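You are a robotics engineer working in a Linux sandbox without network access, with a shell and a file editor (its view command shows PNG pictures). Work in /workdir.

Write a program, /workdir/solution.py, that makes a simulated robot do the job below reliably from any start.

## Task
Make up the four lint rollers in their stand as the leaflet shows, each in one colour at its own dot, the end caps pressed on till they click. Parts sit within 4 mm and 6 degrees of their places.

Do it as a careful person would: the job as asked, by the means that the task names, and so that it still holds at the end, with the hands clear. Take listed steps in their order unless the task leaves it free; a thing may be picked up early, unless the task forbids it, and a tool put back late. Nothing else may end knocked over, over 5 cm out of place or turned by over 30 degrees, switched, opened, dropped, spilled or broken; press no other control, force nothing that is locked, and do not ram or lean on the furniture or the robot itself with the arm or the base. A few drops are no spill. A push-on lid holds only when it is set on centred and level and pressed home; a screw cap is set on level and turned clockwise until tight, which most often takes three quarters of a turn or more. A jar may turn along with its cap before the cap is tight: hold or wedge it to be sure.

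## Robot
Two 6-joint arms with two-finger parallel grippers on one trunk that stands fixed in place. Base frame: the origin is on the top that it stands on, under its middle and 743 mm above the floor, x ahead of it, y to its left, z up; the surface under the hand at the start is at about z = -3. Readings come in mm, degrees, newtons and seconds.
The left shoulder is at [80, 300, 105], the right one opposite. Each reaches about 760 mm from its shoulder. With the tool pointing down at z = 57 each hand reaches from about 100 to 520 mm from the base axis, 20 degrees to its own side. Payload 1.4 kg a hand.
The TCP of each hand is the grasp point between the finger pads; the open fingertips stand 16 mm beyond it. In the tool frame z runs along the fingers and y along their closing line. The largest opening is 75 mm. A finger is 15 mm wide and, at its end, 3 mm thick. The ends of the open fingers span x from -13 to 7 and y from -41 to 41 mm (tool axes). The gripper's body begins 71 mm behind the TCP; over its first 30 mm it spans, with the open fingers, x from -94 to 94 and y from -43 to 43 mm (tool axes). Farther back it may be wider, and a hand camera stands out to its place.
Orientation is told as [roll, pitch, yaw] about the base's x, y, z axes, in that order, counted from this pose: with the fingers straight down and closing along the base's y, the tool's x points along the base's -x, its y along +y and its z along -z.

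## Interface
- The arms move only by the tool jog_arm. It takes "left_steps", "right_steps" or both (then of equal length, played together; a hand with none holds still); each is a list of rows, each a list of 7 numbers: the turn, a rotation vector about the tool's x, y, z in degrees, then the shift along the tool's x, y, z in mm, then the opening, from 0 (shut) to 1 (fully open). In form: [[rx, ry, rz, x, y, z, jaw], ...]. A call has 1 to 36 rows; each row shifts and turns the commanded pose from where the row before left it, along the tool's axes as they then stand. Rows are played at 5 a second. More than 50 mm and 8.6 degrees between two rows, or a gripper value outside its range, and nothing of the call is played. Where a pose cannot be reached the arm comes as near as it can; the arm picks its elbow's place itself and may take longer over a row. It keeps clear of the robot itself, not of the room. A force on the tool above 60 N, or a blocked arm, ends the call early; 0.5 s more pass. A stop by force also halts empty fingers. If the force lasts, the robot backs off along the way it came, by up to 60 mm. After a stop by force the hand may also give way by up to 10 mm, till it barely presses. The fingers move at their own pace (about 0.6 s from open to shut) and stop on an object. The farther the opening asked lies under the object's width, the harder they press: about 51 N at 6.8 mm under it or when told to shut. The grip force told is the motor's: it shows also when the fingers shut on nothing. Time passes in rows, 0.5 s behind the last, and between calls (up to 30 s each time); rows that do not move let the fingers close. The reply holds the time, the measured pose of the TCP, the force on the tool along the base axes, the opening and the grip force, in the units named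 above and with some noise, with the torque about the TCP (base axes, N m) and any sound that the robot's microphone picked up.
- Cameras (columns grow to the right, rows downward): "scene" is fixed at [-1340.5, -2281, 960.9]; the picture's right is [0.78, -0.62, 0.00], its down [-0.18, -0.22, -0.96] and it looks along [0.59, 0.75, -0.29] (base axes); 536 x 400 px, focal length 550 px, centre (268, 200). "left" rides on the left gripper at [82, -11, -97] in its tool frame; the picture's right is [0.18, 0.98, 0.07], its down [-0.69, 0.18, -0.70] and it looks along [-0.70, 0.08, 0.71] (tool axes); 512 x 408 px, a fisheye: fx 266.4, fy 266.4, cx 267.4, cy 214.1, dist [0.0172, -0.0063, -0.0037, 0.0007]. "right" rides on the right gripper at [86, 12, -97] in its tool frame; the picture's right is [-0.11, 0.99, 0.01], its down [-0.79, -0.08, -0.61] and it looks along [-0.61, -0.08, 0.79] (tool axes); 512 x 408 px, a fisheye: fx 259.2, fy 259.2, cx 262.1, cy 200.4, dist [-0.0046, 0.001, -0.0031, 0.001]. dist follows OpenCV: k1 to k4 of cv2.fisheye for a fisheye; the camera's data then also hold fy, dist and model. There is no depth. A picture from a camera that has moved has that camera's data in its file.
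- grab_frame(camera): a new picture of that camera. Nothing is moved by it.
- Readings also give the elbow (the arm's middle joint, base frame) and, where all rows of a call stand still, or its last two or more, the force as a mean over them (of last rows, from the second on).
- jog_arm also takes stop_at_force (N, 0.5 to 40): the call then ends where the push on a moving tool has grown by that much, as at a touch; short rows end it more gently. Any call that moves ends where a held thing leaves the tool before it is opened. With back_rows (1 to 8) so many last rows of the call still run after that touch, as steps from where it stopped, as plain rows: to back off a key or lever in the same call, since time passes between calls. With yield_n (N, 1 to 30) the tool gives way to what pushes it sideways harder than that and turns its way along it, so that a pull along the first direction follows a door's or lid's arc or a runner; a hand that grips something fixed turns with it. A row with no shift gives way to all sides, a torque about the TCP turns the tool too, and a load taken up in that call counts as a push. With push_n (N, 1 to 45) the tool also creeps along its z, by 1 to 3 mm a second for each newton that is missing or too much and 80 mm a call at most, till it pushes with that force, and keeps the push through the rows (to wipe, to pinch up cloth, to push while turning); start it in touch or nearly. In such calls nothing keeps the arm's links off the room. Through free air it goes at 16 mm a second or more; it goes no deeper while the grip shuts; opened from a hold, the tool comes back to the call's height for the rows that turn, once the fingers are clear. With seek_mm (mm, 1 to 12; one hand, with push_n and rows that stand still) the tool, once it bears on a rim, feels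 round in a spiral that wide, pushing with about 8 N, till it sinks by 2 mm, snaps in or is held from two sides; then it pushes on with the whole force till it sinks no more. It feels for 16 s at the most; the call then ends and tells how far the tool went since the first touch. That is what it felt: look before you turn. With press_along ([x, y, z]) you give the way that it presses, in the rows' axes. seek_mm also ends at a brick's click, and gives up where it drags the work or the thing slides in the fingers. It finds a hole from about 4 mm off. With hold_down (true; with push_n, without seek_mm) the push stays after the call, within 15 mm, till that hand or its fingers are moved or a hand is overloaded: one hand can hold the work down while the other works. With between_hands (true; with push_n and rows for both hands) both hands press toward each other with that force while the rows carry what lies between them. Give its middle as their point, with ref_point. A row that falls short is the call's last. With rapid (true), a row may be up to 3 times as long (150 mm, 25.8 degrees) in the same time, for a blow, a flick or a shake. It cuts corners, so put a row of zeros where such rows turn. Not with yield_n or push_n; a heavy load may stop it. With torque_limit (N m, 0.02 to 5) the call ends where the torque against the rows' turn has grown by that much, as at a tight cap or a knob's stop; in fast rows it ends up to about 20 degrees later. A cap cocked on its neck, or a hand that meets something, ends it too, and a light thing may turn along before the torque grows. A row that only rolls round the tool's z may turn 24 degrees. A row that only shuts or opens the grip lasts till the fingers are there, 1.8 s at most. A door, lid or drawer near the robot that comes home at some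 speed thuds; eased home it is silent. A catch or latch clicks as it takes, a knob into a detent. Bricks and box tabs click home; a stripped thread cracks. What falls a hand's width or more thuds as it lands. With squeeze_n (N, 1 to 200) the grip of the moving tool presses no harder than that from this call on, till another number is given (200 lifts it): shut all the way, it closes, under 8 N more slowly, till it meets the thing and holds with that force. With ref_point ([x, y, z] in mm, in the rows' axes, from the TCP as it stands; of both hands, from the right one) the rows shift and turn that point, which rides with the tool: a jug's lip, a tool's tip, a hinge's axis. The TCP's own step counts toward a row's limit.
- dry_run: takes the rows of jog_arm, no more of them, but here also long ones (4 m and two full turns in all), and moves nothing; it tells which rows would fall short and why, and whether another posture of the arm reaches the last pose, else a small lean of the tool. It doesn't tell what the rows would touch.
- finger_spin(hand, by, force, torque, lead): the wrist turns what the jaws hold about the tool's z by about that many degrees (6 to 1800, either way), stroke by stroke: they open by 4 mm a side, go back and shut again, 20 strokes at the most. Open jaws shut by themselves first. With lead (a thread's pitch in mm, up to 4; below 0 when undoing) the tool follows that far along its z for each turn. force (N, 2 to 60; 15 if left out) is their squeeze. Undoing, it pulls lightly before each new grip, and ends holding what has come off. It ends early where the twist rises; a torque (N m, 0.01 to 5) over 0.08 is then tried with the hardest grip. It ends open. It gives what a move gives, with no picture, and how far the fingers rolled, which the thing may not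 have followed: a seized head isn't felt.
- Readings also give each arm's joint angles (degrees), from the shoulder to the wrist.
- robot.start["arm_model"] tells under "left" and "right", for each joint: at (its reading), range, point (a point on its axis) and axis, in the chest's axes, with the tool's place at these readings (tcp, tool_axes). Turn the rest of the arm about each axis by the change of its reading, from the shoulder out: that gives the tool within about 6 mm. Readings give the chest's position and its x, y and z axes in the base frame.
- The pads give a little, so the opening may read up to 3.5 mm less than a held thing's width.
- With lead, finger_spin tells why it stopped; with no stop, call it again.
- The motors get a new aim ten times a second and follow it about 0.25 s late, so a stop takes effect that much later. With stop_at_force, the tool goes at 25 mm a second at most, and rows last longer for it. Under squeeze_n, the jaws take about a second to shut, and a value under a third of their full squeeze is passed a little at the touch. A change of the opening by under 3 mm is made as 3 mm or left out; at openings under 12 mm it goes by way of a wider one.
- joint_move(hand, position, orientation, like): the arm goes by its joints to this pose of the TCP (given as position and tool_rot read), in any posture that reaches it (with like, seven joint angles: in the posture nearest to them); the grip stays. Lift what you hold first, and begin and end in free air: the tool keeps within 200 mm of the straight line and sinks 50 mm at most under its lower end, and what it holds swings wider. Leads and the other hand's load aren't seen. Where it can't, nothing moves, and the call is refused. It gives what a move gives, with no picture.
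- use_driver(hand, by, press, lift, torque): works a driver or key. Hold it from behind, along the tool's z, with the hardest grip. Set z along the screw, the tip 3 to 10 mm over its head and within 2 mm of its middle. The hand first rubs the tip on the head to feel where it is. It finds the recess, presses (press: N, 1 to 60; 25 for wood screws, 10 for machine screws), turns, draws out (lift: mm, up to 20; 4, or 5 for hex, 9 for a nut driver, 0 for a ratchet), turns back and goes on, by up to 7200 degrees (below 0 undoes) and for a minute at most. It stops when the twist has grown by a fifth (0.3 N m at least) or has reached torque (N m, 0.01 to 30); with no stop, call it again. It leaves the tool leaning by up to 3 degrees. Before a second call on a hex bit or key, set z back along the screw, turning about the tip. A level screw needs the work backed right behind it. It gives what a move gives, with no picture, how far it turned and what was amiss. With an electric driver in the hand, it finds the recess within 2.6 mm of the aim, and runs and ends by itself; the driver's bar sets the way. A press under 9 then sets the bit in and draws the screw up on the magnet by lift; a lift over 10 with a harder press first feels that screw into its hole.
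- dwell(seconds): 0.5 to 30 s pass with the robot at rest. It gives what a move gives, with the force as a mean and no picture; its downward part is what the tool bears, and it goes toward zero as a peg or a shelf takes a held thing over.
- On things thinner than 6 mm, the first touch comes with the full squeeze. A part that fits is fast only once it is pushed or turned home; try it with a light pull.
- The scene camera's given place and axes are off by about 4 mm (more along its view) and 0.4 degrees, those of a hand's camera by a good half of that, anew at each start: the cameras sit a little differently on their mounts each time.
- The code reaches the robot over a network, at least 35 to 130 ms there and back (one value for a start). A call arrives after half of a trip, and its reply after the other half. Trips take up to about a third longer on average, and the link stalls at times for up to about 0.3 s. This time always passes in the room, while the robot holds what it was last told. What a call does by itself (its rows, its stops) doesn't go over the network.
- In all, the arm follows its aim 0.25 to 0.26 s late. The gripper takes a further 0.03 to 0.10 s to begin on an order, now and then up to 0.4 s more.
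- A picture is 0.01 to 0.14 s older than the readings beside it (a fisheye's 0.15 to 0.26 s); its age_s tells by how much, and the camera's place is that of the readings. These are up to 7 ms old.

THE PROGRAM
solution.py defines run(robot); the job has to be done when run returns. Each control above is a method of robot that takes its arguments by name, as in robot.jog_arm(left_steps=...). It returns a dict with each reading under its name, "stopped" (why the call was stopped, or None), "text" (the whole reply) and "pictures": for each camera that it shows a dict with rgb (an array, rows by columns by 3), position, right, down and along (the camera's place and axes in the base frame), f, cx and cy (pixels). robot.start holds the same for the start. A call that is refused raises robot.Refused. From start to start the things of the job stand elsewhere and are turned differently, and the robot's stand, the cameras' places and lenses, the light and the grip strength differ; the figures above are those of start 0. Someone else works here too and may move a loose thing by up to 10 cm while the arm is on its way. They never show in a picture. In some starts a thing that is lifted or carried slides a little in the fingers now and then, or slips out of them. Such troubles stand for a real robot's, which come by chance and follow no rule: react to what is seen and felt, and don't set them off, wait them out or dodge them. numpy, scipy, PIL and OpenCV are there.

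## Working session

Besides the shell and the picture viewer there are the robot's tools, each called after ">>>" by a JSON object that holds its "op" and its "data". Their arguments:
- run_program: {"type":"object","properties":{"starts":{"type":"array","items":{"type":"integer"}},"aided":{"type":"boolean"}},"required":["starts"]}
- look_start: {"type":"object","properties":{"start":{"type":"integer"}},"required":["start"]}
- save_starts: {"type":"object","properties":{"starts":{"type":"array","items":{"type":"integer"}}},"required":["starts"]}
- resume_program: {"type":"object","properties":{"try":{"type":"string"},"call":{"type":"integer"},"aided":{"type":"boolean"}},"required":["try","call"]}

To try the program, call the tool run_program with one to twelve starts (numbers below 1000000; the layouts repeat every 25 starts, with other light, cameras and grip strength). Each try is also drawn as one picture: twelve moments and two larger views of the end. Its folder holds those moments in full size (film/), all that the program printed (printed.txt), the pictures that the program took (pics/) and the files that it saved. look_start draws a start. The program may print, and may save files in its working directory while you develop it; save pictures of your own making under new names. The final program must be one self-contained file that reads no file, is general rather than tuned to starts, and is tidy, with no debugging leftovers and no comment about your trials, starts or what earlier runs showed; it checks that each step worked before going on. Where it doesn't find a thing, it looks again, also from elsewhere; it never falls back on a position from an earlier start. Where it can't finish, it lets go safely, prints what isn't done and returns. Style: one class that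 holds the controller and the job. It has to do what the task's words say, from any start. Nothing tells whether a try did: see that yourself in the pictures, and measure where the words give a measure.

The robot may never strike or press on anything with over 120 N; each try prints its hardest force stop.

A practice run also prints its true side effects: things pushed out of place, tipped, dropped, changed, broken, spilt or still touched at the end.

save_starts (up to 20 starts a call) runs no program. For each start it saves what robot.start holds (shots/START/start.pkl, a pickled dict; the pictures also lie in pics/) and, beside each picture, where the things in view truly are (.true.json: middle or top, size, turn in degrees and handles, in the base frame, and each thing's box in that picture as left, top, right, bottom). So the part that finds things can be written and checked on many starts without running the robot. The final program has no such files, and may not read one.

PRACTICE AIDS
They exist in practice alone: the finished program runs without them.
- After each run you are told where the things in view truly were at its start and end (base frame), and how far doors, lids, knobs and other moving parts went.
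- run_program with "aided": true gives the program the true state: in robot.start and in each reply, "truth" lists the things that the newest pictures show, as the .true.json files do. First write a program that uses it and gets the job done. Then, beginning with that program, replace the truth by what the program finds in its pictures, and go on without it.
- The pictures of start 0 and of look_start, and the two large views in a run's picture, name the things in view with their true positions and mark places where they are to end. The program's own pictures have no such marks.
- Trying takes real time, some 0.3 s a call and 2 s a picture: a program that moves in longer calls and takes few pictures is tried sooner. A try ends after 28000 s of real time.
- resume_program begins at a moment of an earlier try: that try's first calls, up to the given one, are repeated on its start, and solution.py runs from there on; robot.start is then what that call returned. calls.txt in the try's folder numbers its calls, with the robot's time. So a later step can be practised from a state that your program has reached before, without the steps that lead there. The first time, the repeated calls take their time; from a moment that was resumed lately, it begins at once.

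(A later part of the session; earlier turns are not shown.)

View /workdir/tmp/a.png

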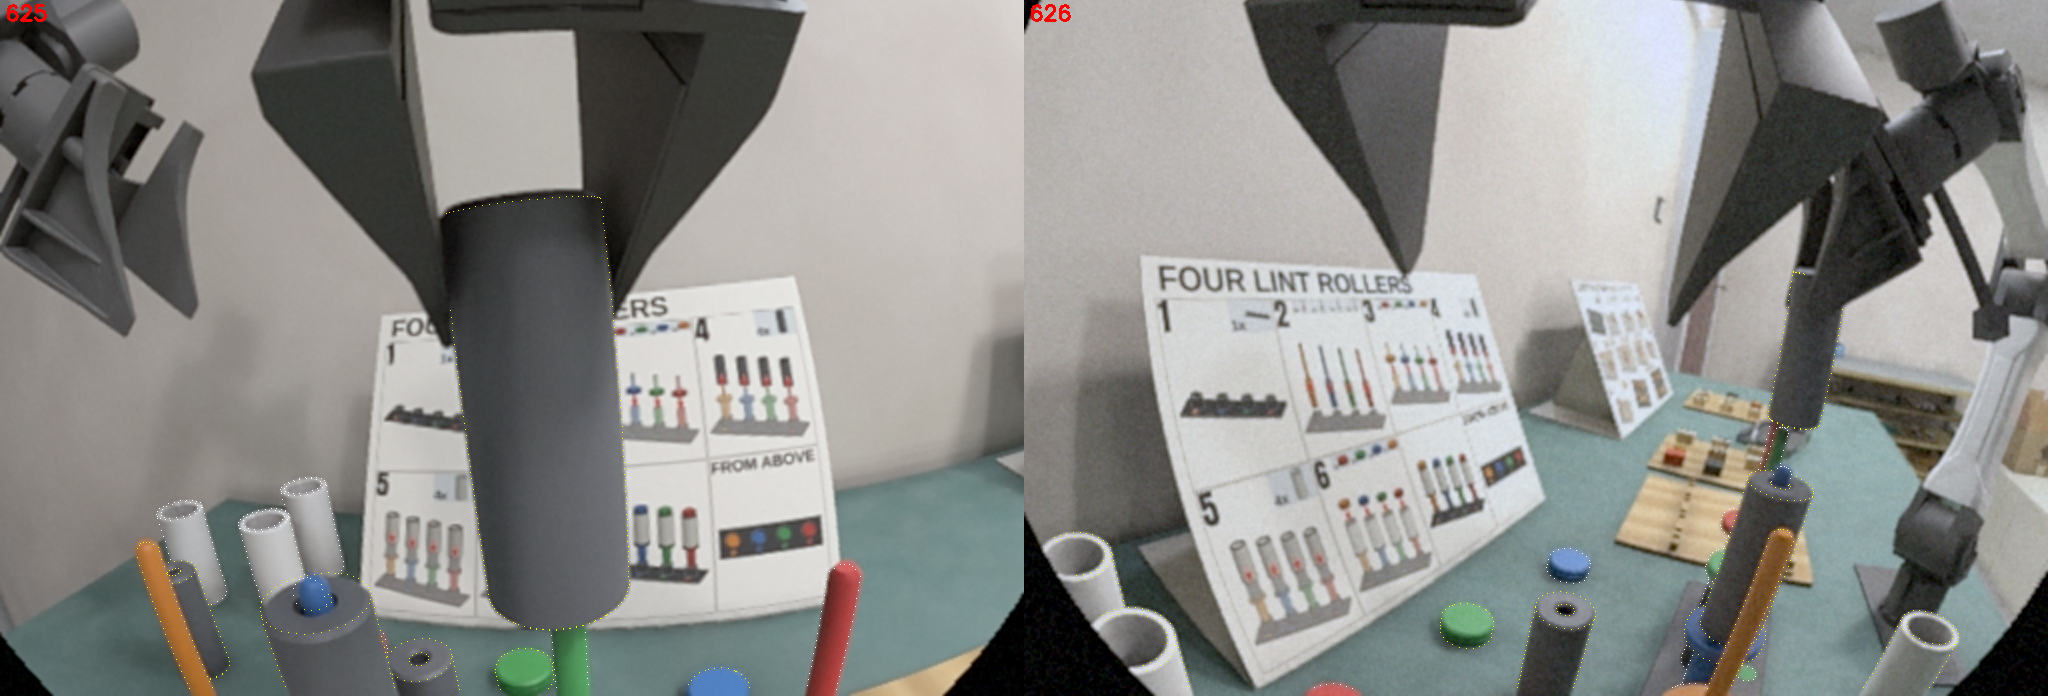

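```bash
cd /workdir && wc -l src/*.py && cat src/a_geometry.py
```

```text
   344 src/a_geometry.py
   323 src/b_vision.py
   451 src/c_belief.py
   310 src/d_motion.py
   234 src/e_plan.py
   286 src/f_job.py
  1948 total
"""Make up four lint rollers in their stand with a two-armed robot.

The order is the leaflet's: handles, guard rings, cores, refills, end caps.

The hand cameras first survey the bench. One Kalman filter then holds the poses of all parts together with the
errors of both arms, and every picture refines it by the outlines of the parts. Each part is looked at again before
it is taken, measured in the fingers, lined up over its seat with both cameras, lowered, and checked where it sits.

Lengths are in mm, angles in degrees and forces in newtons. A pose is a point p and a rotation matrix R.
"""
from itertools import product
from types import SimpleNamespace as Record

import cv2
import numpy as np
from scipy.optimize import least_squares
from scipy.spatial import ConvexHull
from scipy.spatial.transform import Rotation

# ---------------------------------------------------------------------------------------------------- geometry

X, Y, Z = np.eye(3)
DEGREE = np.pi / 180
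TOOL_DOWN = np.diag([-1.0, 1.0, -1.0])


def length(v):
    return np.sqrt(np.sum(np.square(v), axis=-1))


def unit(v):
    return v / (length(v)[..., None] + 1e-12)


def turn(axis, degrees):
    """Rotation(s) about the x, y or z axis, which is given as 0, 1 or 2."""
    angle = np.radians(degrees)
    i, j = (axis + 1) % 3, (axis + 2) % 3
    R = np.zeros(np.shape(angle) + (3, 3))
    R[..., axis, axis] = 1
    R[..., i, i] = R[..., j, j] = np.cos(angle)
    R[..., j, i] = np.sin(angle)
    R[..., i, j] = -R[..., j, i]
    return R


def rotation(vector):
    return Rotation.from_rotvec(vector, degrees=True).as_matrix()


def rotation_vector(R):
    return Rotation.from_matrix(R).as_rotvec(degrees=True)


def angle_between(a, b):
    return np.degrees(np.arctan2(length(np.cross(a, b)), np.sum(a * b, axis=-1)))


def align(a, b):
    """The smallest rotation that takes direction a to direction b."""
    return rotation(unit(np.cross(a, b)) * angle_between(a, b))


def frames_about(axis, toward, step):
    """Rotations whose z is the axis, this many degrees apart; the first one's x leans toward a direction."""
    across = unit(np.cross(axis, toward))
    return np.column_stack([np.cross(across, axis), across, axis]) @ turn(2, np.arange(0, 360, step))


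def twist_map(origin, R, point):
    """Takes a small shift and turn of a frame, in the axes R, to the shift and turn of a point that rides on it."""
    M = np.zeros((6, 6))
    M[:3, :3] = M[3:, 3:] = R
    M[:3, 3:] = np.cross(R.T, point - origin).T * DEGREE
    return M


def eased(steps):
    """Shares of a way that is this many full steps long, with a gentle start and end."""
    count = int(np.ceil(steps + min(steps, 2) + 1e-6))
    speeds = np.minimum(np.minimum(np.arange(1, count + 1), np.arange(count, 0, -1)), 3)
    return np.cumsum(speeds) / speeds.sum()


def tool_axes(heading, tilt):
    """Tool rotation(s) with a level closing line and the fingers raised from straight down toward the heading."""
    return turn(2, heading) @ turn(1, -np.asarray(tilt, float)) @ TOOL_DOWN


# ---------------------------------------------------------------------------------------------------- the arms

SIDE = {"left": 1, "right": -1}
OTHER = {"left": "right", "right": "left"}
SHOULDER = {hand: np.array([60.0, 300.0 * side, 105.0]) for hand, side in SIDE.items()}
SHOULDER_OFFSET, UPPER_ARM, FOREARM, WRIST = 20.0, 264.0, np.array([245.0, 0.0, 60.0]), 74.0
WRIST_TO_TCP = np.array([44.0, 0.0, 166.3])
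FLANGE = turn(1, 90)
JOINT_LOW = np.array([-135.0, -80.0, -66.0, -84.0, -78.0, -112.0])
JOINT_HIGH = np.array([135.0, 112.0, 80.0, 85.0, 78.0, 112.0])
JOINT_STOPS = np.array([[-146.0, -87.0, -87.0, -87.0, -87.0, -117.0], [146.0, 117.0, 84.0, 87.0, 87.0, 117.0]])
LINK_MASSES = (1.47, 0.98, 0.47, 0.4, 0.7)
JOINT_REACH = np.array([5.5, 5.5, 5.5, 4.5, 4.0, 3.0])
STIFFNESS = np.array([80.0, 80.0, 80.0, 10.0, 10.0, 10.0]) * DEGREE
FULL_OPENING = 75.0

# The arms' foot plates, the balls over both that the robot keeps each hand out of, and the camera mast between them.
FOOT, FOOT_HALF = {hand: shoulder * [1, 1, 0] for hand, shoulder in SHOULDER.items()}, np.array([38, 102, 14])
GUARDED = {hand: np.array([[*FOOT[foot] + [0, y, z], radius]
                           for foot, half, z, radius in ((hand, 72, 32, 44), (OTHER[hand], 79, 18, 49))
                           for y in np.linspace(-half, half, 7)]) for hand in SIDE}
MAST = [(np.array(start, float), np.array(end, float), radius) for start, end, radius in (
    ([-5, 0, -10], [-5, 0, 62], 60), ([0, 0, 0], [0, 0, 122], 48), ([0, 0, 115], [-140, 0, 500], 30))]

# How far each joint stops short of its command: by friction, by friction for each N m, by sag for each N m, and anyway.
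LAG = np.array([[0.32, 0, 0, 0], [0.17, 0.125, 0, -0.1], [0.15, 0.125, 0, -0.1], [0.55, 0.37, 0, -0.05],
                [0.5, 0.5, 0, 0], [0.43, 0.2, 0, 0]])
LAG_SPREAD = np.array([[0.08, 0, 0, 0.03]] + 2 * [[0.08, 0.03, 0.03, 0.08]] + 3 * [[0.12, 0.15, 0.12, 0.06]])

# Corners of the convex pieces of a finger (y counts from its pad) and of the palm, in the tool frame.
FINGER = (np.array([[7, 0, 16], [7, 3, 16], [-6, 0, 16], [-6, 3, 16], [7, 0, -70], [7, 30, -70], [7, 30, -46],
                    [-55, 0, -35], [-55, 10, -35], [-55, 0, -70], [-55, 23, -70]], float),
          np.array([[-55, 0, -35], [-55, 10, -35], [-55, 0, -70], [-55, 23, -70], [-102, 0, -52], [-102, 22, -52],
                    [-102, 0, -70], [-102, 22, -70]], float))
FINGERTIPS = FINGER[0][0]
PALM = np.array([[x, y, z] for x in (-104, 8) for y in (-42, 42) for z in (-135, -63)], float)

# Balls (x, y, z, radius) that cover the links, each in the frame of its link.
LINK_BALLS = [np.array(balls, float) for balls in (
    [[0, 0, -65, 46], [20, 0, 0, 46]],
    [[0, 0, z, 43] for z in (55, 105, 155, 205)],
    [[0, 0, 0, 48], [45, 0, 55, 42]] + [[x, 0, 60, 37] for x in (95, 145, 195)],
    [[0, 0, 0, 40], [64, 0, 50, 35], [64, 0, 80, 36]])]
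LINK_ENDS = np.cumsum([len(balls) for balls in LINK_BALLS])
HAND_BALLS = np.array([[-44, 0, z, 32] for z in (-180, -145, -112)]
                      + [[x, y, -80, 19] for x in (-88, -48, -9) for y in (-24, 0, 24)], float)
FINGER_BALLS = np.array([[3.5, 1.5, 12.5, 4], [-5, 1.5, 10, 4.5], [2, 3, 2, 5.5], [-13, 2.5, 0, 6], [0, 6, -12, 8],
                         [-24, 4, -14, 9], [-3, 12, -30, 12], [-38, 8, -33, 13], [-6, 17, -52, 16],
                         [-45, 12, -55, 16], [-86, 11, -61, 15]], float)


def arm_chain(hand, q):
    """Joint points, joint axes, link frames and tool pose for one or many sets of joint angles."""
    q = np.asarray(q, float)
    base = turn(2, q[..., 0])
    upper = base @ turn(1, q[..., 1])
    fore = upper @ turn(1, q[..., 2])
    wrist = fore @ turn(1, q[..., 3])
    R = wrist @ turn(2, -q[..., 4]) @ turn(0, q[..., 5]) @ FLANGE
    shoulder = SHOULDER[hand] + SHOULDER_OFFSET * base[..., 0]
    elbow = shoulder + UPPER_ARM * upper[..., 2]
    knuckle = elbow + fore @ FOREARM
    centre = knuckle + WRIST * wrist[..., 0]
    points = [np.broadcast_to(SHOULDER[hand], elbow.shape), shoulder, elbow, knuckle, centre, centre]
    axes = [base[..., 2], base[..., 1], base[..., 1], base[..., 1], -wrist[..., 2], R[..., 2]]
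    return Record(points=np.stack(points, -2), axes=np.stack(axes, -2), frames=(base, upper, fore, wrist),
                  p=centre + R @ WRIST_TO_TCP, R=R)


def joint_angles(hand, p, R):
    """Joint angles, with the elbow up, for one or many tool poses; NaN where a pose is out of reach."""
    centre = p - R @ WRIST_TO_TCP - SHOULDER[hand]
    swing = np.degrees(np.arctan2(centre[..., 1], centre[..., 0]))
    M = turn(2, -swing) @ R @ FLANGE.T
    sideways = -np.degrees(np.arcsin(np.clip(M[..., 1, 0], -1, 1)))
    pitch = np.degrees(np.arctan2(-M[..., 2, 0], M[..., 0, 0]))
    M = turn(2, sideways) @ turn(1, -pitch) @ M
    roll = np.degrees(np.arctan2(M[..., 2, 1], M[..., 1, 1]))
    out = length(centre[..., :2]) - SHOULDER_OFFSET - WRIST * np.cos(pitch * DEGREE)
    up = centre[..., 2] + WRIST * np.sin(pitch * DEGREE)
    fore = length(FOREARM)
    cosine = (out ** 2 + up ** 2 - UPPER_ARM ** 2 - fore ** 2) / (2 * UPPER_ARM * fore)
    bend = np.where(np.abs(cosine) <= 1, np.arccos(np.clip(cosine, -1, 1)), np.nan)
    shoulder = np.degrees(np.arctan2(out, up) - np.arctan2(fore * np.sin(bend), UPPER_ARM + fore * np.cos(bend)))
    elbow = np.degrees(bend + np.arctan2(FOREARM[2], FOREARM[0])) - 90
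    return np.stack([swing, shoulder, elbow, pitch - shoulder - elbow, sideways, roll], -1)


def joint_room(q):
    """How far the joints stay from their limits; below zero where a posture can't be taken."""
    return np.nan_to_num(np.minimum(q - JOINT_LOW, JOINT_HIGH - q), nan=-99).min(-1)


def arm_jacobian(chain, point):
    """Shift and turn of a point on the hand for one degree of each joint."""
    return np.vstack([np.cross(chain.axes, point - chain.points).T * DEGREE, chain.axes.T])


def gravity_torques(chain):
    """The torque (N m) that the arm's own weight puts on each joint."""
    points = chain.points
    centres = [*(points[1:5] + points[2:6]) / 2, points[5] + chain.R @ [20, 0, 80]]
    torques = np.zeros(6)
    for link, (centre, mass) in enumerate(zip(centres, LINK_MASSES), 2):
        torques[:link] -= 9.81e-3 * mass * np.cross(chain.axes, centre - points)[:link, 2]
    return torques


def deflection(chain, point, force):
    """How far the commands have to lead the joints for the hand to push with a force at a point."""
    return np.cross(chain.axes, point - chain.points) @ force / 1000 / STIFFNESS


def gripper_pieces(opening):
    """Corners of the gripper's convex pieces in the tool frame."""
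    return [(piece + Y * opening / 2) * [1, side, 1] for piece in FINGER for side in (1, -1)] + [PALM]


def gripper_balls(opening, camera):
    """Balls that cover the gripper and its camera in the tool frame; those of the fingers come last."""
    body = camera + [6, 0, -12]
    stalk = [[*np.array([-15, 0, -124]) * (1 - k) + body * k, 9] for k in (0.25, 0.45, 0.65)]
    fingers = [(FINGER_BALLS + [0, opening / 2, 0, 0]) * [1, side, 1, 1] for side in (1, -1)]
    return np.vstack([HAND_BALLS, stalk, [[*body, 20]], *fingers])


def arm_balls(hand, q, tool_balls):
    """Centres (postures x balls x 3) and radii of the balls that cover an arm, from the shoulder out."""
    chain = arm_chain(hand, q)
    frames = [(chain.points[:, i], chain.frames[i], balls) for i, balls in enumerate(LINK_BALLS)]
    frames.append((chain.p, chain.R, tool_balls))
    centres = [p[:, None] + balls[:, :3] @ R.transpose(0, 2, 1) for p, R, balls in frames]
    return np.concatenate(centres, 1), np.concatenate([balls[:, 3] for _, _, balls in frames])


def cylinder_distance(points, start, end, radius):
    half = length(end - start) / 2
    offset = points - (start + end) / 2
    along = offset @ unit(end - start)
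    side = np.sqrt(np.maximum(np.einsum("...i,...i", offset, offset) - along ** 2, 0)) - radius
    ends = np.abs(along) - half
    return np.where((side > 0) & (ends > 0), np.hypot(side, ends), np.maximum(side, ends))


def ball_gaps(points, centres, radii):
    """For rows of points, the distance from each to the nearest ball of the same row."""
    squares = np.sum(points ** 2, 2)[:, :, None] + np.sum(centres ** 2, 2)[:, None]
    return (np.sqrt(np.abs(squares - 2 * points @ centres.transpose(0, 2, 1))) - radii).min(2)


def body_gap(hand, centres, radii):
    """How far the hand stays from its own upper arm and from the arms' feet, for rows of an arm's balls."""
    _, upper, _, wrist = LINK_ENDS
    gaps = np.minimum(ball_gaps(centres[:, wrist:], centres[:, :upper], radii[:upper]),
                      ball_gaps(centres[:, wrist:], GUARDED[hand][None, :, :3], GUARDED[hand][:, 3]))
    return (gaps - radii[wrist:]).min(1)


def box_distance(points, centre, R, half):
    excess = np.abs((points - centre) @ R) - half
    return length(np.maximum(excess, 0)) + np.minimum(excess.max(-1), 0)


# ---------------------------------------------------------------------------------------------------- the parts

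COLOURS = ("red", "orange", "green", "blue")
TINTS = ("grey", "bench", "wood") + COLOURS

# Sections (radius, height) of the parts, anticlockwise, for a kit of scale 1; the true scale is measured.
PROFILES = {kind: np.array(profile, float) for kind, profile in {
    "handle": [[0, 0], [9.9, 0], [11, 1.2], [11, 36], [13.1, 52], [13.5, 60], [13.5, 73], [12.9, 82], [11.75, 91.3],
               [4.85, 91.3], [4.85, 208.5], [2.7, 211.1], [0, 211.1]],
    "ring": [[6.5, 0], [23.9, 0], [24.8, 0.9], [24.8, 9], [24, 9.8], [6.5, 9.8], [5.6, 8.9], [5.6, 0.9]],
    "core": [[5.6, 0], [17.8, 0], [18.7, 1], [18.7, 99.9], [5.6, 99.9]],
    "refill": [[19.6, 0], [24.05, 0], [24.05, 101.5], [19.6, 101.5]],
    "cap": [[0, 0], [20.7, 0], [21.2, 0.5], [21.2, 13.9], [19.4, 16], [0, 16]],
    "socket": [[13.1, 9.7], [18.2, 9.7], [18.2, 41.2], [13.1, 41.2]],
    "dot": [[0, 9.7], [9.1, 9.7], [9.1, 9.9], [0, 9.9]]}.items()}
RADIUS = {kind: profile[:, 0].max() for kind, profile in PROFILES.items()}
HEIGHT = {kind: profile[:, 1].max() for kind, profile in PROFILES.items()}
GRIP_LENGTH, GRIP_BULGE, ROD_RADIUS, HANDLE_SLANT = 91.0, 66.0, 4.8, 93.6
STAND_HALF = np.array([159.0, 45.5, 4.85])
SOCKET_PITCH, SOCKET_ROW, DOT_ROW = 79.05, -9.0, 27.9


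def socket_place(index):
    return np.array([(index - 1.5) * SOCKET_PITCH, SOCKET_ROW, 0.0])


def solids_of(thing):
    """The solids of revolution of a thing, each as its profile, its place in the thing's frame and its tint."""
    if thing.kind != "stand":
        return [(PROFILES[thing.kind], np.zeros(3), thing.colour)]
    dots = [(PROFILES["dot"], socket_place(i) + Y * (DOT_ROW - SOCKET_ROW), colour)
            for i, colour in enumerate(thing.order)]
    return dots + [(PROFILES["socket"], socket_place(i), "grey") for i in range(len(thing.order))]


def outline(profile, eye, spacing, with_creases):
    """Points, tangents and outward directions along the edges of a solid seen from eye, and which are creases."""
    edges = np.roll(profile, -1, 0) - profile
    normals = unit(edges[:, ::-1] * [1, -1])
    out, bearing = np.hypot(eye[0], eye[1]) + 1e-9, np.arctan2(eye[1], eye[0])
    level = normals[:, 1] * (eye[2] - profile[:, 1]) - normals[:, 0] * profile[:, 0]
    rows = []
    for i, (corner, edge, normal) in enumerate(zip(profile, edges, normals)):
        if corner[0] > 0 and normals[i - 1] @ edge < 0:
            angles = np.linspace(0, 2 * np.pi, max(12, int(2 * np.pi * corner[0] / spacing)), endpoint=False) + 0.1
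            before, after = (normals[k, 0] * out * np.cos(angles) + level[k] > 0 for k in (i - 1, i))
            crease = before & after & with_creases
            rows += [[angles[k], *corner, 0, 0, 1, *(normals[i - 1] + normal), crease[k]]
                     for k in np.flatnonzero((before != after) | crease)]
        if corner[0] > 0 and abs(level[i]) < abs(normal[0]) * out:
            angle, count = np.arccos(-level[i] / (normal[0] * out)), round(length(edge) / spacing)
            rows += [[side * angle, *(corner + edge * (k + 0.5) / count), *unit(edge), 0, *normal, False]
                     for side in (1, -1) for k in range(count)]
    rows = np.array(rows, float).reshape(-1, 9)
    frames = turn(2, np.degrees(rows[:, 0] + bearing))
    radial, around = frames[..., 0], frames[..., 1]
    return (radial * rows[:, 1:2] + Z * rows[:, 2:3], radial * rows[:, 3:4] + Z * rows[:, 4:5] + around * rows[:, 5:6],
            radial * rows[:, 6:7] + Z * rows[:, 7:8], rows[:, 8] > 0)


def hidden_by_solid(profile, eye, points):
    """Which points a solid hides from the eye; all are given in the solid's frame."""
    edges = np.roll(profile, -1, 0) - profile
    nr, nz = unit(edges[:, ::-1] * [1, -1]).T
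    rays = points - eye
    offset = nr * profile[:, 0] + nz * (profile[:, 1] - eye[2])
    a = nr ** 2 * np.sum(rays[:, :2] ** 2, 1)[:, None] - (nz * rays[:, 2:]) ** 2
    b = nr ** 2 * (rays[:, :2] @ eye[:2])[:, None] + offset * nz * rays[:, 2:]
    c = nr ** 2 * (eye[:2] @ eye[:2]) - offset ** 2
    root = np.sqrt(np.maximum(b * b - a * c, 0))
    t = np.stack([-b - root, -b + root]) / (a + 1e-12)
    hits = eye + t[..., None] * rays[:, None]
    dr, dz = np.hypot(hits[..., 0], hits[..., 1]) - profile[:, 0], hits[..., 2] - profile[:, 1]
    share = (dr * edges[:, 0] + dz * edges[:, 1]) / np.sum(edges ** 2, 1)
    on_face = (np.abs(nr * dr + nz * dz) < 0.02) & (share >= 0) & (share <= 1)
    return (on_face & (t > 0) & (t < 1 - 2 / length(rays)[:, None])).any((0, 2))


def hidden_by_piece(corners, eye, points, margin):
    """Which points a convex piece, grown by the margin, hides from the eye."""
    planes = ConvexHull(corners).equations
    rate = (points - eye) @ planes[:, :3].T
    t = -(planes[:, :3] @ eye + planes[:, 3] - margin) / (rate + 1e-12)
    enter, leave = np.where(rate < 0, t, 0).max(1), np.where(rate > 0, t, 1).min(1)
    return (enter < leave) & (enter < 1 - 5 / length(points - eye))


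def hidden_by_balls(centres, radii, eye, points):
    along = np.clip(unit(points - eye) @ (centres - eye).T, 0, length(points - eye)[:, None] - 8)
    return (length(eye + along[..., None] * unit(points - eye)[:, None] - centres) < radii).any(1)
```

```bash
cd /workdir && cat src/d_motion.py
```

```text
    # ------------------------------------------------------------------------------------------ keeping clear

    def hulls(self, thing):
        """Cylinders (start, end, radius) that cover a thing."""
        p, R = self.pose(thing)
        if thing.kind == "stand":
            pieces = [(socket_place(i), socket_place(i) + Z * HEIGHT["socket"], RADIUS["socket"]) for i in range(4)]
        elif thing.kind == "handle":
            pieces = [(0 * Z, Z * GRIP_LENGTH, RADIUS["handle"]), (Z * GRIP_LENGTH, Z * HEIGHT["handle"], ROD_RADIUS)]
        else:
            pieces = [(0 * Z, Z * HEIGHT[thing.kind], RADIUS[thing.kind])]
        return [(p + R @ start * self.scale, p + R @ end * self.scale, radius * self.scale)
                for start, end, radius in pieces]

    def tool_balls(self, arm):
        """Balls that cover an arm's gripper and what it holds, in the tool frame."""
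        p, R = self.pose(arm)
        balls = []
        for start, end, radius in self.hulls(arm.held) if arm.held else []:
            rim = turn(2, np.linspace(0, 360, int(radius / 2.5), endpoint=False)) @ X @ self.pose(arm.held)[1].T
            for middle in np.linspace(start, end, 2 + int(length(end - start) / 18)):
                balls += [[*(middle + spoke * (radius - 3) - p) @ R, 4] for spoke in rim]
        return np.vstack([*balls, gripper_balls(max(arm.opening, arm.jaw), arm.mount[0])])

    def surroundings(self, arm, near=(), other_postures=None):
        """What an arm has to keep clear of. At work its fingers may come up to the things that are named as near."""
        other = self.arms[OTHER[arm.hand]]
        postures = other.q[None] if other_postures is None else np.reshape(other_postures, (-1, 6))
        centres, radii = arm_balls(other.hand, postures, self.tool_balls(other))
        shapes = [(cylinder_distance, piece, False) for piece in MAST]
        shapes += [(box_distance, box, False) for box in self.boxes] + [(box_distance, box, True) for box in self.trays]
        shapes += [(box_distance, (foot, np.eye(3), FOOT_HALF), True) for foot in FOOT.values()]
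        shapes.append((cylinder_distance, (FOOT[other.hand], SHOULDER[other.hand] + Z * 50, 65), False))
        for thing in self.located():
            if thing.rest != "held":
                shapes += [(cylinder_distance, hull, thing.slot in near) for hull in self.hulls(thing)]
            if thing.kind == "stand":
                p, R = self.pose(thing)
                shapes.append((box_distance, (p, R, STAND_HALF * [1, 1, 2] * self.scale), False))
        return Record(shapes=shapes, centres=centres.reshape(-1, 3), radii=np.tile(radii, len(postures)) + 8)

    def clearance(self, arm, q, tool_balls, around, at_work=False):
        """The least distance, for each posture, between an arm and its surroundings, itself included."""
        centres, radii = arm_balls(arm.hand, q, tool_balls)
        base, _, _, hand = LINK_ENDS
        own = body_gap(arm.hand, centres, radii)
        if (own < 25).any():
            as_read = q[own < 25] - self.joint_errors(arm, q[own.argmin()])
            own[own < 25] = np.minimum(own[own < 25] + 4, body_gap(arm.hand, *arm_balls(arm.hand, as_read, tool_balls)))
        wrist = np.sum((centres[:, hand - 1] - SHOULDER[arm.hand]) * turn(2, q[:, 0])[..., 0], 1) - 50
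        centres, radii = centres[:, base:], radii[base:]
        fingers = at_work * 999.0 * (np.arange(len(radii)) >= len(radii) - 2 * len(FINGER_BALLS))
        gaps = (centres[..., 2] - radii - self.bench) * (1 if at_work else 0.4) + radii + fingers
        if len(around.radii):
            gaps = np.minimum(gaps, ball_gaps(centres, around.centres[None], around.radii))
        middles = centres.mean(0)
        spread = length(centres - middles).max(0) + radii + 40
        for distance, shape, near in around.shapes:
            close = distance(middles, *shape) < spread
            if close.any():
                gaps[:, close] = np.minimum(gaps[:, close], distance(centres[:, close], *shape) + near * fingers[close])
        return np.min([(gaps - radii).min(1), own, wrist], 0)

    def route(self, arm, goal):
        """Postures that lead an arm to the goal through free air, found by two random trees; else None."""
        balls, around = self.tool_balls(arm), self.surroundings(arm)
        ends = np.array([self.posture(arm), goal])
        tight = self.clearance(arm, ends, balls, around) - 2

        def free_part(a, b):
            line = np.linspace(a, b, 2 + int(length((b - a) * JOINT_REACH) / 10))
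            needed = np.minimum(margin, (tight + 0.15 * length((line[:, None] - ends) * JOINT_REACH)).min(1))
            blocked = np.flatnonzero(self.clearance(arm, line, balls, around) < needed)
            return (line[int(blocked[0] * 0.7)], False) if len(blocked) else (b, True)

        def grow(tree, target):
            branch = min(tree, key=lambda branch: length((branch[-1] - target) * JOINT_REACH))
            end, arrived = free_part(branch[-1], target)
            tree.append(branch + [end])
            return arrived

        trees, margin = ([[ends[0]]], [[ends[1]]]), 20
        if free_part(*ends)[1]:
            return ends
        for count in range(500):
            margin = 20 if count < 200 else 10
            spread = self.random.uniform(20, 200 + count) / JOINT_REACH
            target = self.random.normal(ends[0] + (ends[1] - ends[0]) * self.random.beta(0.5, 0.5), spread)
            grow(trees[count % 2], np.clip(target, JOINT_LOW, JOINT_HIGH))
            if grow(trees[1 - count % 2], trees[count % 2][-1][-1]):
                break
        else:
            return None
        path = trees[0][-1] + trees[1][-1][-2::-1]
        for _ in range(40):
            i, j = np.sort(self.random.choice(len(path) - 1, 2))
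            a, b = (path[k] + (path[k + 1] - path[k]) * self.random.random() for k in (i, j))
            if i < j and free_part(a, b)[1]:
                path = path[:i + 1] + [a, b] + path[j + 1:]
        for i in range(len(path) - 2, 0, -1):
            if free_part(path[i - 1], path[i + 1])[1]:
                del path[i]

    # ------------------------------------------------------------------------------------------ moving

    def posture(self, arm):
        """The joint angles that an arm is believed to have truly."""
        return arm.q + self.joint_errors(arm, arm.q)

    def anchor(self, arm):
        """Command an arm to where it is, so that its commanded pose is known."""
        arm.aim, arm.command = self.read_pose(arm.hand), arm.q
        try:
            self.take_reading(self.robot.joint_move(hand=arm.hand, position=self.reading[arm.hand + "_position"],
                                                    orientation=self.reading[arm.hand + "_tool_rot"]))
        except self.robot.Refused:
            arm.lag_covariance[:, 3, 3] += 0.5

    def play(self, arm, commands, **options):
        """Send joint commands to an arm, as rows of steps of its tool that are rounded as the robot rounds them."""
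        waiting, rows = list(np.clip(commands, *JOINT_STOPS)), []
        while waiting:
            (p, R), chain = arm.aim, arm_chain(arm.hand, waiting[0])
            swing, shift = rotation_vector(R.T @ chain.R).round(2), ((chain.p - p) @ R).round(1)
            if length(swing) > 8.4 or length(shift) > 48:
                waiting.insert(0, (arm.command + waiting[0]) / 2)
            else:
                rows.append(np.r_[swing, shift, arm.jaw / FULL_OPENING].tolist())
                arm.aim, arm.command = (p + R @ shift, R @ rotation(swing)), waiting.pop(0)
        for first in range(0, len(rows), 36):
            self.take_reading(self.robot.jog_arm(**{arm.hand + "_steps": rows[first:first + 36]}, **options))
            self.clicked |= any(sound in self.reading["text"] for sound in ("click", "snap"))
            if self.reading["stopped"]:
                reason = self.reading["stopped"]
                self.anchor(arm)
                raise RuntimeError(reason)
        if arm.held and arm.opening < arm.width - 6:
            raise RuntimeError(f"the {arm.held.colour} {arm.held.kind} has slipped out of the fingers")
        if "out of reach" in self.reading["text"]:
            self.anchor(arm)

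    def drive(self, arm, path, free=True):
        """Follow true postures, with the commands ahead by the joints' lag, which is learnt in free air."""
        start, at, way, commands = arm.q, arm.q, np.zeros(6), []
        for posture in path:
            goal = posture - self.joint_errors(arm, posture)
            turned = (np.abs(goal - at) > 0.08) & (np.sign(goal - at) != way)
            start, way = np.where(turned, at, start), np.where(turned, np.sign(goal - at), way)
            at = np.where(way * (goal - at) > 0, goal, at)
            chain = arm_chain(arm.hand, at)
            torques = gravity_torques(chain)
            causes = np.column_stack([way, way * np.abs(torques), torques, np.ones(6)])
            payload = WEIGHT[arm.held.kind] if arm.held else 0
            commands.append(at + np.sum(arm.lag * causes, 1) + deflection(chain, chain.p, Z * payload))
        self.play(arm, commands + commands[-1:])
        if free:
            spread = np.einsum("jab,jb->ja", arm.lag_covariance, causes)
            telling = (np.abs(at - start) > 0.4) & (np.abs(at - arm.q) < 1.2) & (arm.command == commands[-1])
            gain = spread * (telling / (np.sum(spread * causes, 1) + 0.2 ** 2))[:, None]
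            arm.lag += gain * (at - arm.q)[:, None]
            arm.lag_covariance += (0.04 * LAG_SPREAD[:, None]) ** 2 * np.eye(4) - gain[:, :, None] * spread[:, None]

    def withdraw(self, arm):
        """Raise an arm clear of the work, on its own side."""
        swing = 15 * SIDE[arm.hand]
        p = SHOULDER[arm.hand] + turn(2, swing) @ [270, 0, 215]
        self.travel(arm, joint_angles(arm.hand, p, tool_axes(swing, 42)), precedence=False)

    def travel(self, arm, goal, precedence=True):
        """Take an arm to a posture through free air; if it has precedence, the other arm makes way where it must."""
        if joint_room(goal) < -6:
            raise RuntimeError(f"a pose is out of the {arm.hand} arm's reach")
        path = self.route(arm, goal)
        if path is None and precedence:
            self.withdraw(self.arms[OTHER[arm.hand]])
            path = self.route(arm, goal)
        if path is None:
            raise RuntimeError(f"the {arm.hand} arm finds no free way")
        arm.watched = None
        for a, b in zip(path, path[1:]):
            chain = arm_chain(arm.hand, np.linspace(a, b, 9))
            swing = length(rotation_vector(chain.R[1:] @ chain.R[:-1].transpose(0, 2, 1)))
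            rows = 8 * max(length(np.diff(chain.p, axis=0)).max() / 42, swing.max() / 8, np.abs(b - a).max() / 80)
            self.drive(arm, a + (b - a) * eased(rows)[:, None])
            if np.abs(self.posture(arm) - b).max() > 4:
                self.anchor(arm)
                raise RuntimeError(f"the {arm.hand} arm was held up on its way")

    def glide(self, arm, p, R, step=10.0, free=True):
        """Move the tool to a pose along a straight line."""
        here, axes = self.pose(arm)
        swing = rotation_vector(R @ axes.T)
        shares = eased(max(length(p - here), 3 * length(swing)) / step)[:, None]
        path = joint_angles(arm.hand, here + (p - here) * shares, rotation(swing * shares) @ axes)
        if joint_room(path).min() < -6:
            raise RuntimeError(f"a pose is out of the {arm.hand} arm's reach")
        self.drive(arm, path, free)

    def settle(self, arm, p, R, tolerance, point=np.zeros(3)):
        """Bring the tool to a pose in free air and nudge it till a point of it is within the tolerance; else False."""
        for count in range(7):
            self.glide(arm, p, R)
            here, axes = self.pose(arm)
            miss = length((here - p + (axes - R) @ point) * [1, 1, 0.7])
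            if miss < tolerance * (1 + count / 6):
                break
        return miss < tolerance + 3

    def set_jaws(self, arm, opening, squeeze=200):
        arm.jaw = min(opening, FULL_OPENING)
        self.play(arm, [arm.command] * 2, squeeze_n=squeeze)

    # ------------------------------------------------------------------------------------------ looking around

    def viewpoint(self, arm, target, distance, elevation, across=None, other_postures=None):
        """Put a camera where it sees a point well, if a direction is given from the side of that."""
        headings, tilts, ranges, glances = (grid.ravel() for grid in np.meshgrid(
            np.arange(-180, 180, 15) + self.random.uniform(0, 15), np.arange(0, 70, 10),
            distance * np.array([0.8, 1.0, 1.3, 1.7, 2.2]), range(len(GLANCES))))
        R = tool_axes(headings, tilts)
        sight = np.einsum("nij,nj->ni", R, GLANCES[glances])
        eyes = target - sight * ranges[:, None]
        q = joint_angles(arm.hand, eyes - R @ arm.mount[0], R)
        cost = (np.abs(np.log(ranges / distance)) + np.abs(np.degrees(np.arcsin(-sight[:, 2])) - elevation) / 50
                + np.array([0, 0.14, 0.14, 0.5])[glances] + length((q - arm.q) * JOINT_REACH) / 1500)
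        if across is not None:
            cost += 1.5 * (sight @ unit(across)) ** 2
        able = (joint_room(q) > 4) & (np.minimum(eyes, eyes - R @ arm.mount[0])[:, 2] > self.bench + 150)
        order = np.flatnonzero(able)[np.argsort(cost[able])][:400]
        around = self.surroundings(arm, other_postures=other_postures)
        for first in range(0, len(order), 40):
            batch = order[first:first + 40]
            good = self.clearance(arm, q[batch], gripper_balls(FULL_OPENING, arm.mount[0]), around) > 24
            lines = np.linspace(eyes[batch], target - 45 * sight[batch], 16, axis=1)
            good &= ball_gaps(lines, around.centres[None], around.radii).min(1) > -4
            for shape_distance, shape, _ in around.shapes:
                good &= shape_distance(lines, *shape).min(1) > 0
            if good.any():
                arm.jaw = FULL_OPENING
                self.travel(arm, q[batch[good][0]])
                arm.watched = target
                return True
        return False

    def still_picture(self, arm):
        self.play(arm, [arm.command])
        return self.picture(arm)

    def survey(self):
        """Picture the bench from above what may stand on it, and find the parts, the tray and the leaflets."""
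        self.list_parts()
        unknown = [(np.array([500, 0, 0]), np.eye(3), np.array([370, 900, 105])),
                   (np.array([500, 0, -50]), turn(1, 31), np.array([80, 900, 420]))]
        self.boxes, views = unknown, []
        for arm in self.arms.values():
            self.anchor(arm)
            self.drive(arm, self.posture(arm) - eased(1)[:, None] * [0, 3, 3, 0, 0, 0])
        for arm in self.arms.values():
            arm.jaw = 0
            for swing, reach, height, tilt, twist in SURVEY:
                swing *= SIDE[arm.hand]
                p = SHOULDER[arm.hand] * [1, 1, 0] + turn(2, swing) @ [reach, 0, height]
                self.travel(arm, joint_angles(arm.hand, p, tool_axes(swing + twist * SIDE[arm.hand], tilt)))
                views.append(self.still_picture(arm))
                arm.palettes.append(views[-1].palette)
        self.map_bench(views)
        self.search(views)

    def map_bench(self, views):
        self.boxes = []
        self.rough_calibration(views)
        self.find_missing(views)
        list(self.revisit(views))
        self.bare = tint_shares(views, self.bench)[0]["bench"]
        self.boxes = leaflet_boxes(views, self.bench, [thing.p for thing in self.located() if thing.colour == "grey"])
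        for thing in self.located():
            if thing.rest == "lying" and thing.p[2] > self.bench + 18:
                middle = thing.p + thing.R[:, 2] * HEIGHT["handle"] / 2 * self.scale - Z * 24
                self.trays.append((middle, align(X, unit(thing.R[:, 2] * [1, 1, 0])), np.array([130, 45, 18])))

    def look_at(self, place):
        """A studied picture of a place from the nearer camera that can get a view of it; else None."""
        for arm in sorted(self.arms.values(), key=lambda arm: abs(length(place - SHOULDER[arm.hand]) - 330)):
            if self.viewpoint(arm, place, 250, self.random.uniform(45, 75), self.random.normal(size=3) * [1, 1, 0]):
                return self.study(self.still_picture(arm))
        return None

    def search(self, earlier=()):
        """Find the things that have gone missing: where they were, round about there, and all over the bench."""
        places, views = [], list(earlier)
        for thing in self.located():
            place = np.mean([hull[:2] for hull in self.hulls(thing)], (0, 1))
            for _ in range(3 if thing.seat or thing is self.stand else 1):
                if thing.missed >= 2 and (self.stand.rest or not thing.seat):
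                    views += filter(None, [self.look_at(place)])
            if thing.missed >= 2 and (self.stand.rest or not thing.seat):
                thing.rest = thing.seat = None
                places += [place * [1, 1, 0] + turn(2, 137.5 * k) @ X * 45 * np.sqrt(k) for k in range(7)]
            elif not self.stand.rest:
                thing.missed = 0
        for place in places + [np.array(spot, float) for spot in 2 * SEARCH]:
            if all(thing.rest for thing in self.things):
                return
            views += filter(None, [self.look_at(place)])
            self.find_missing(views[-5:] if self.stand.rest else views[-30:])
        missing = [f"{thing.colour} {thing.kind}" for thing in self.things if not thing.rest]
        if missing:
            raise RuntimeError("not found: " + ", ".join(missing))
```

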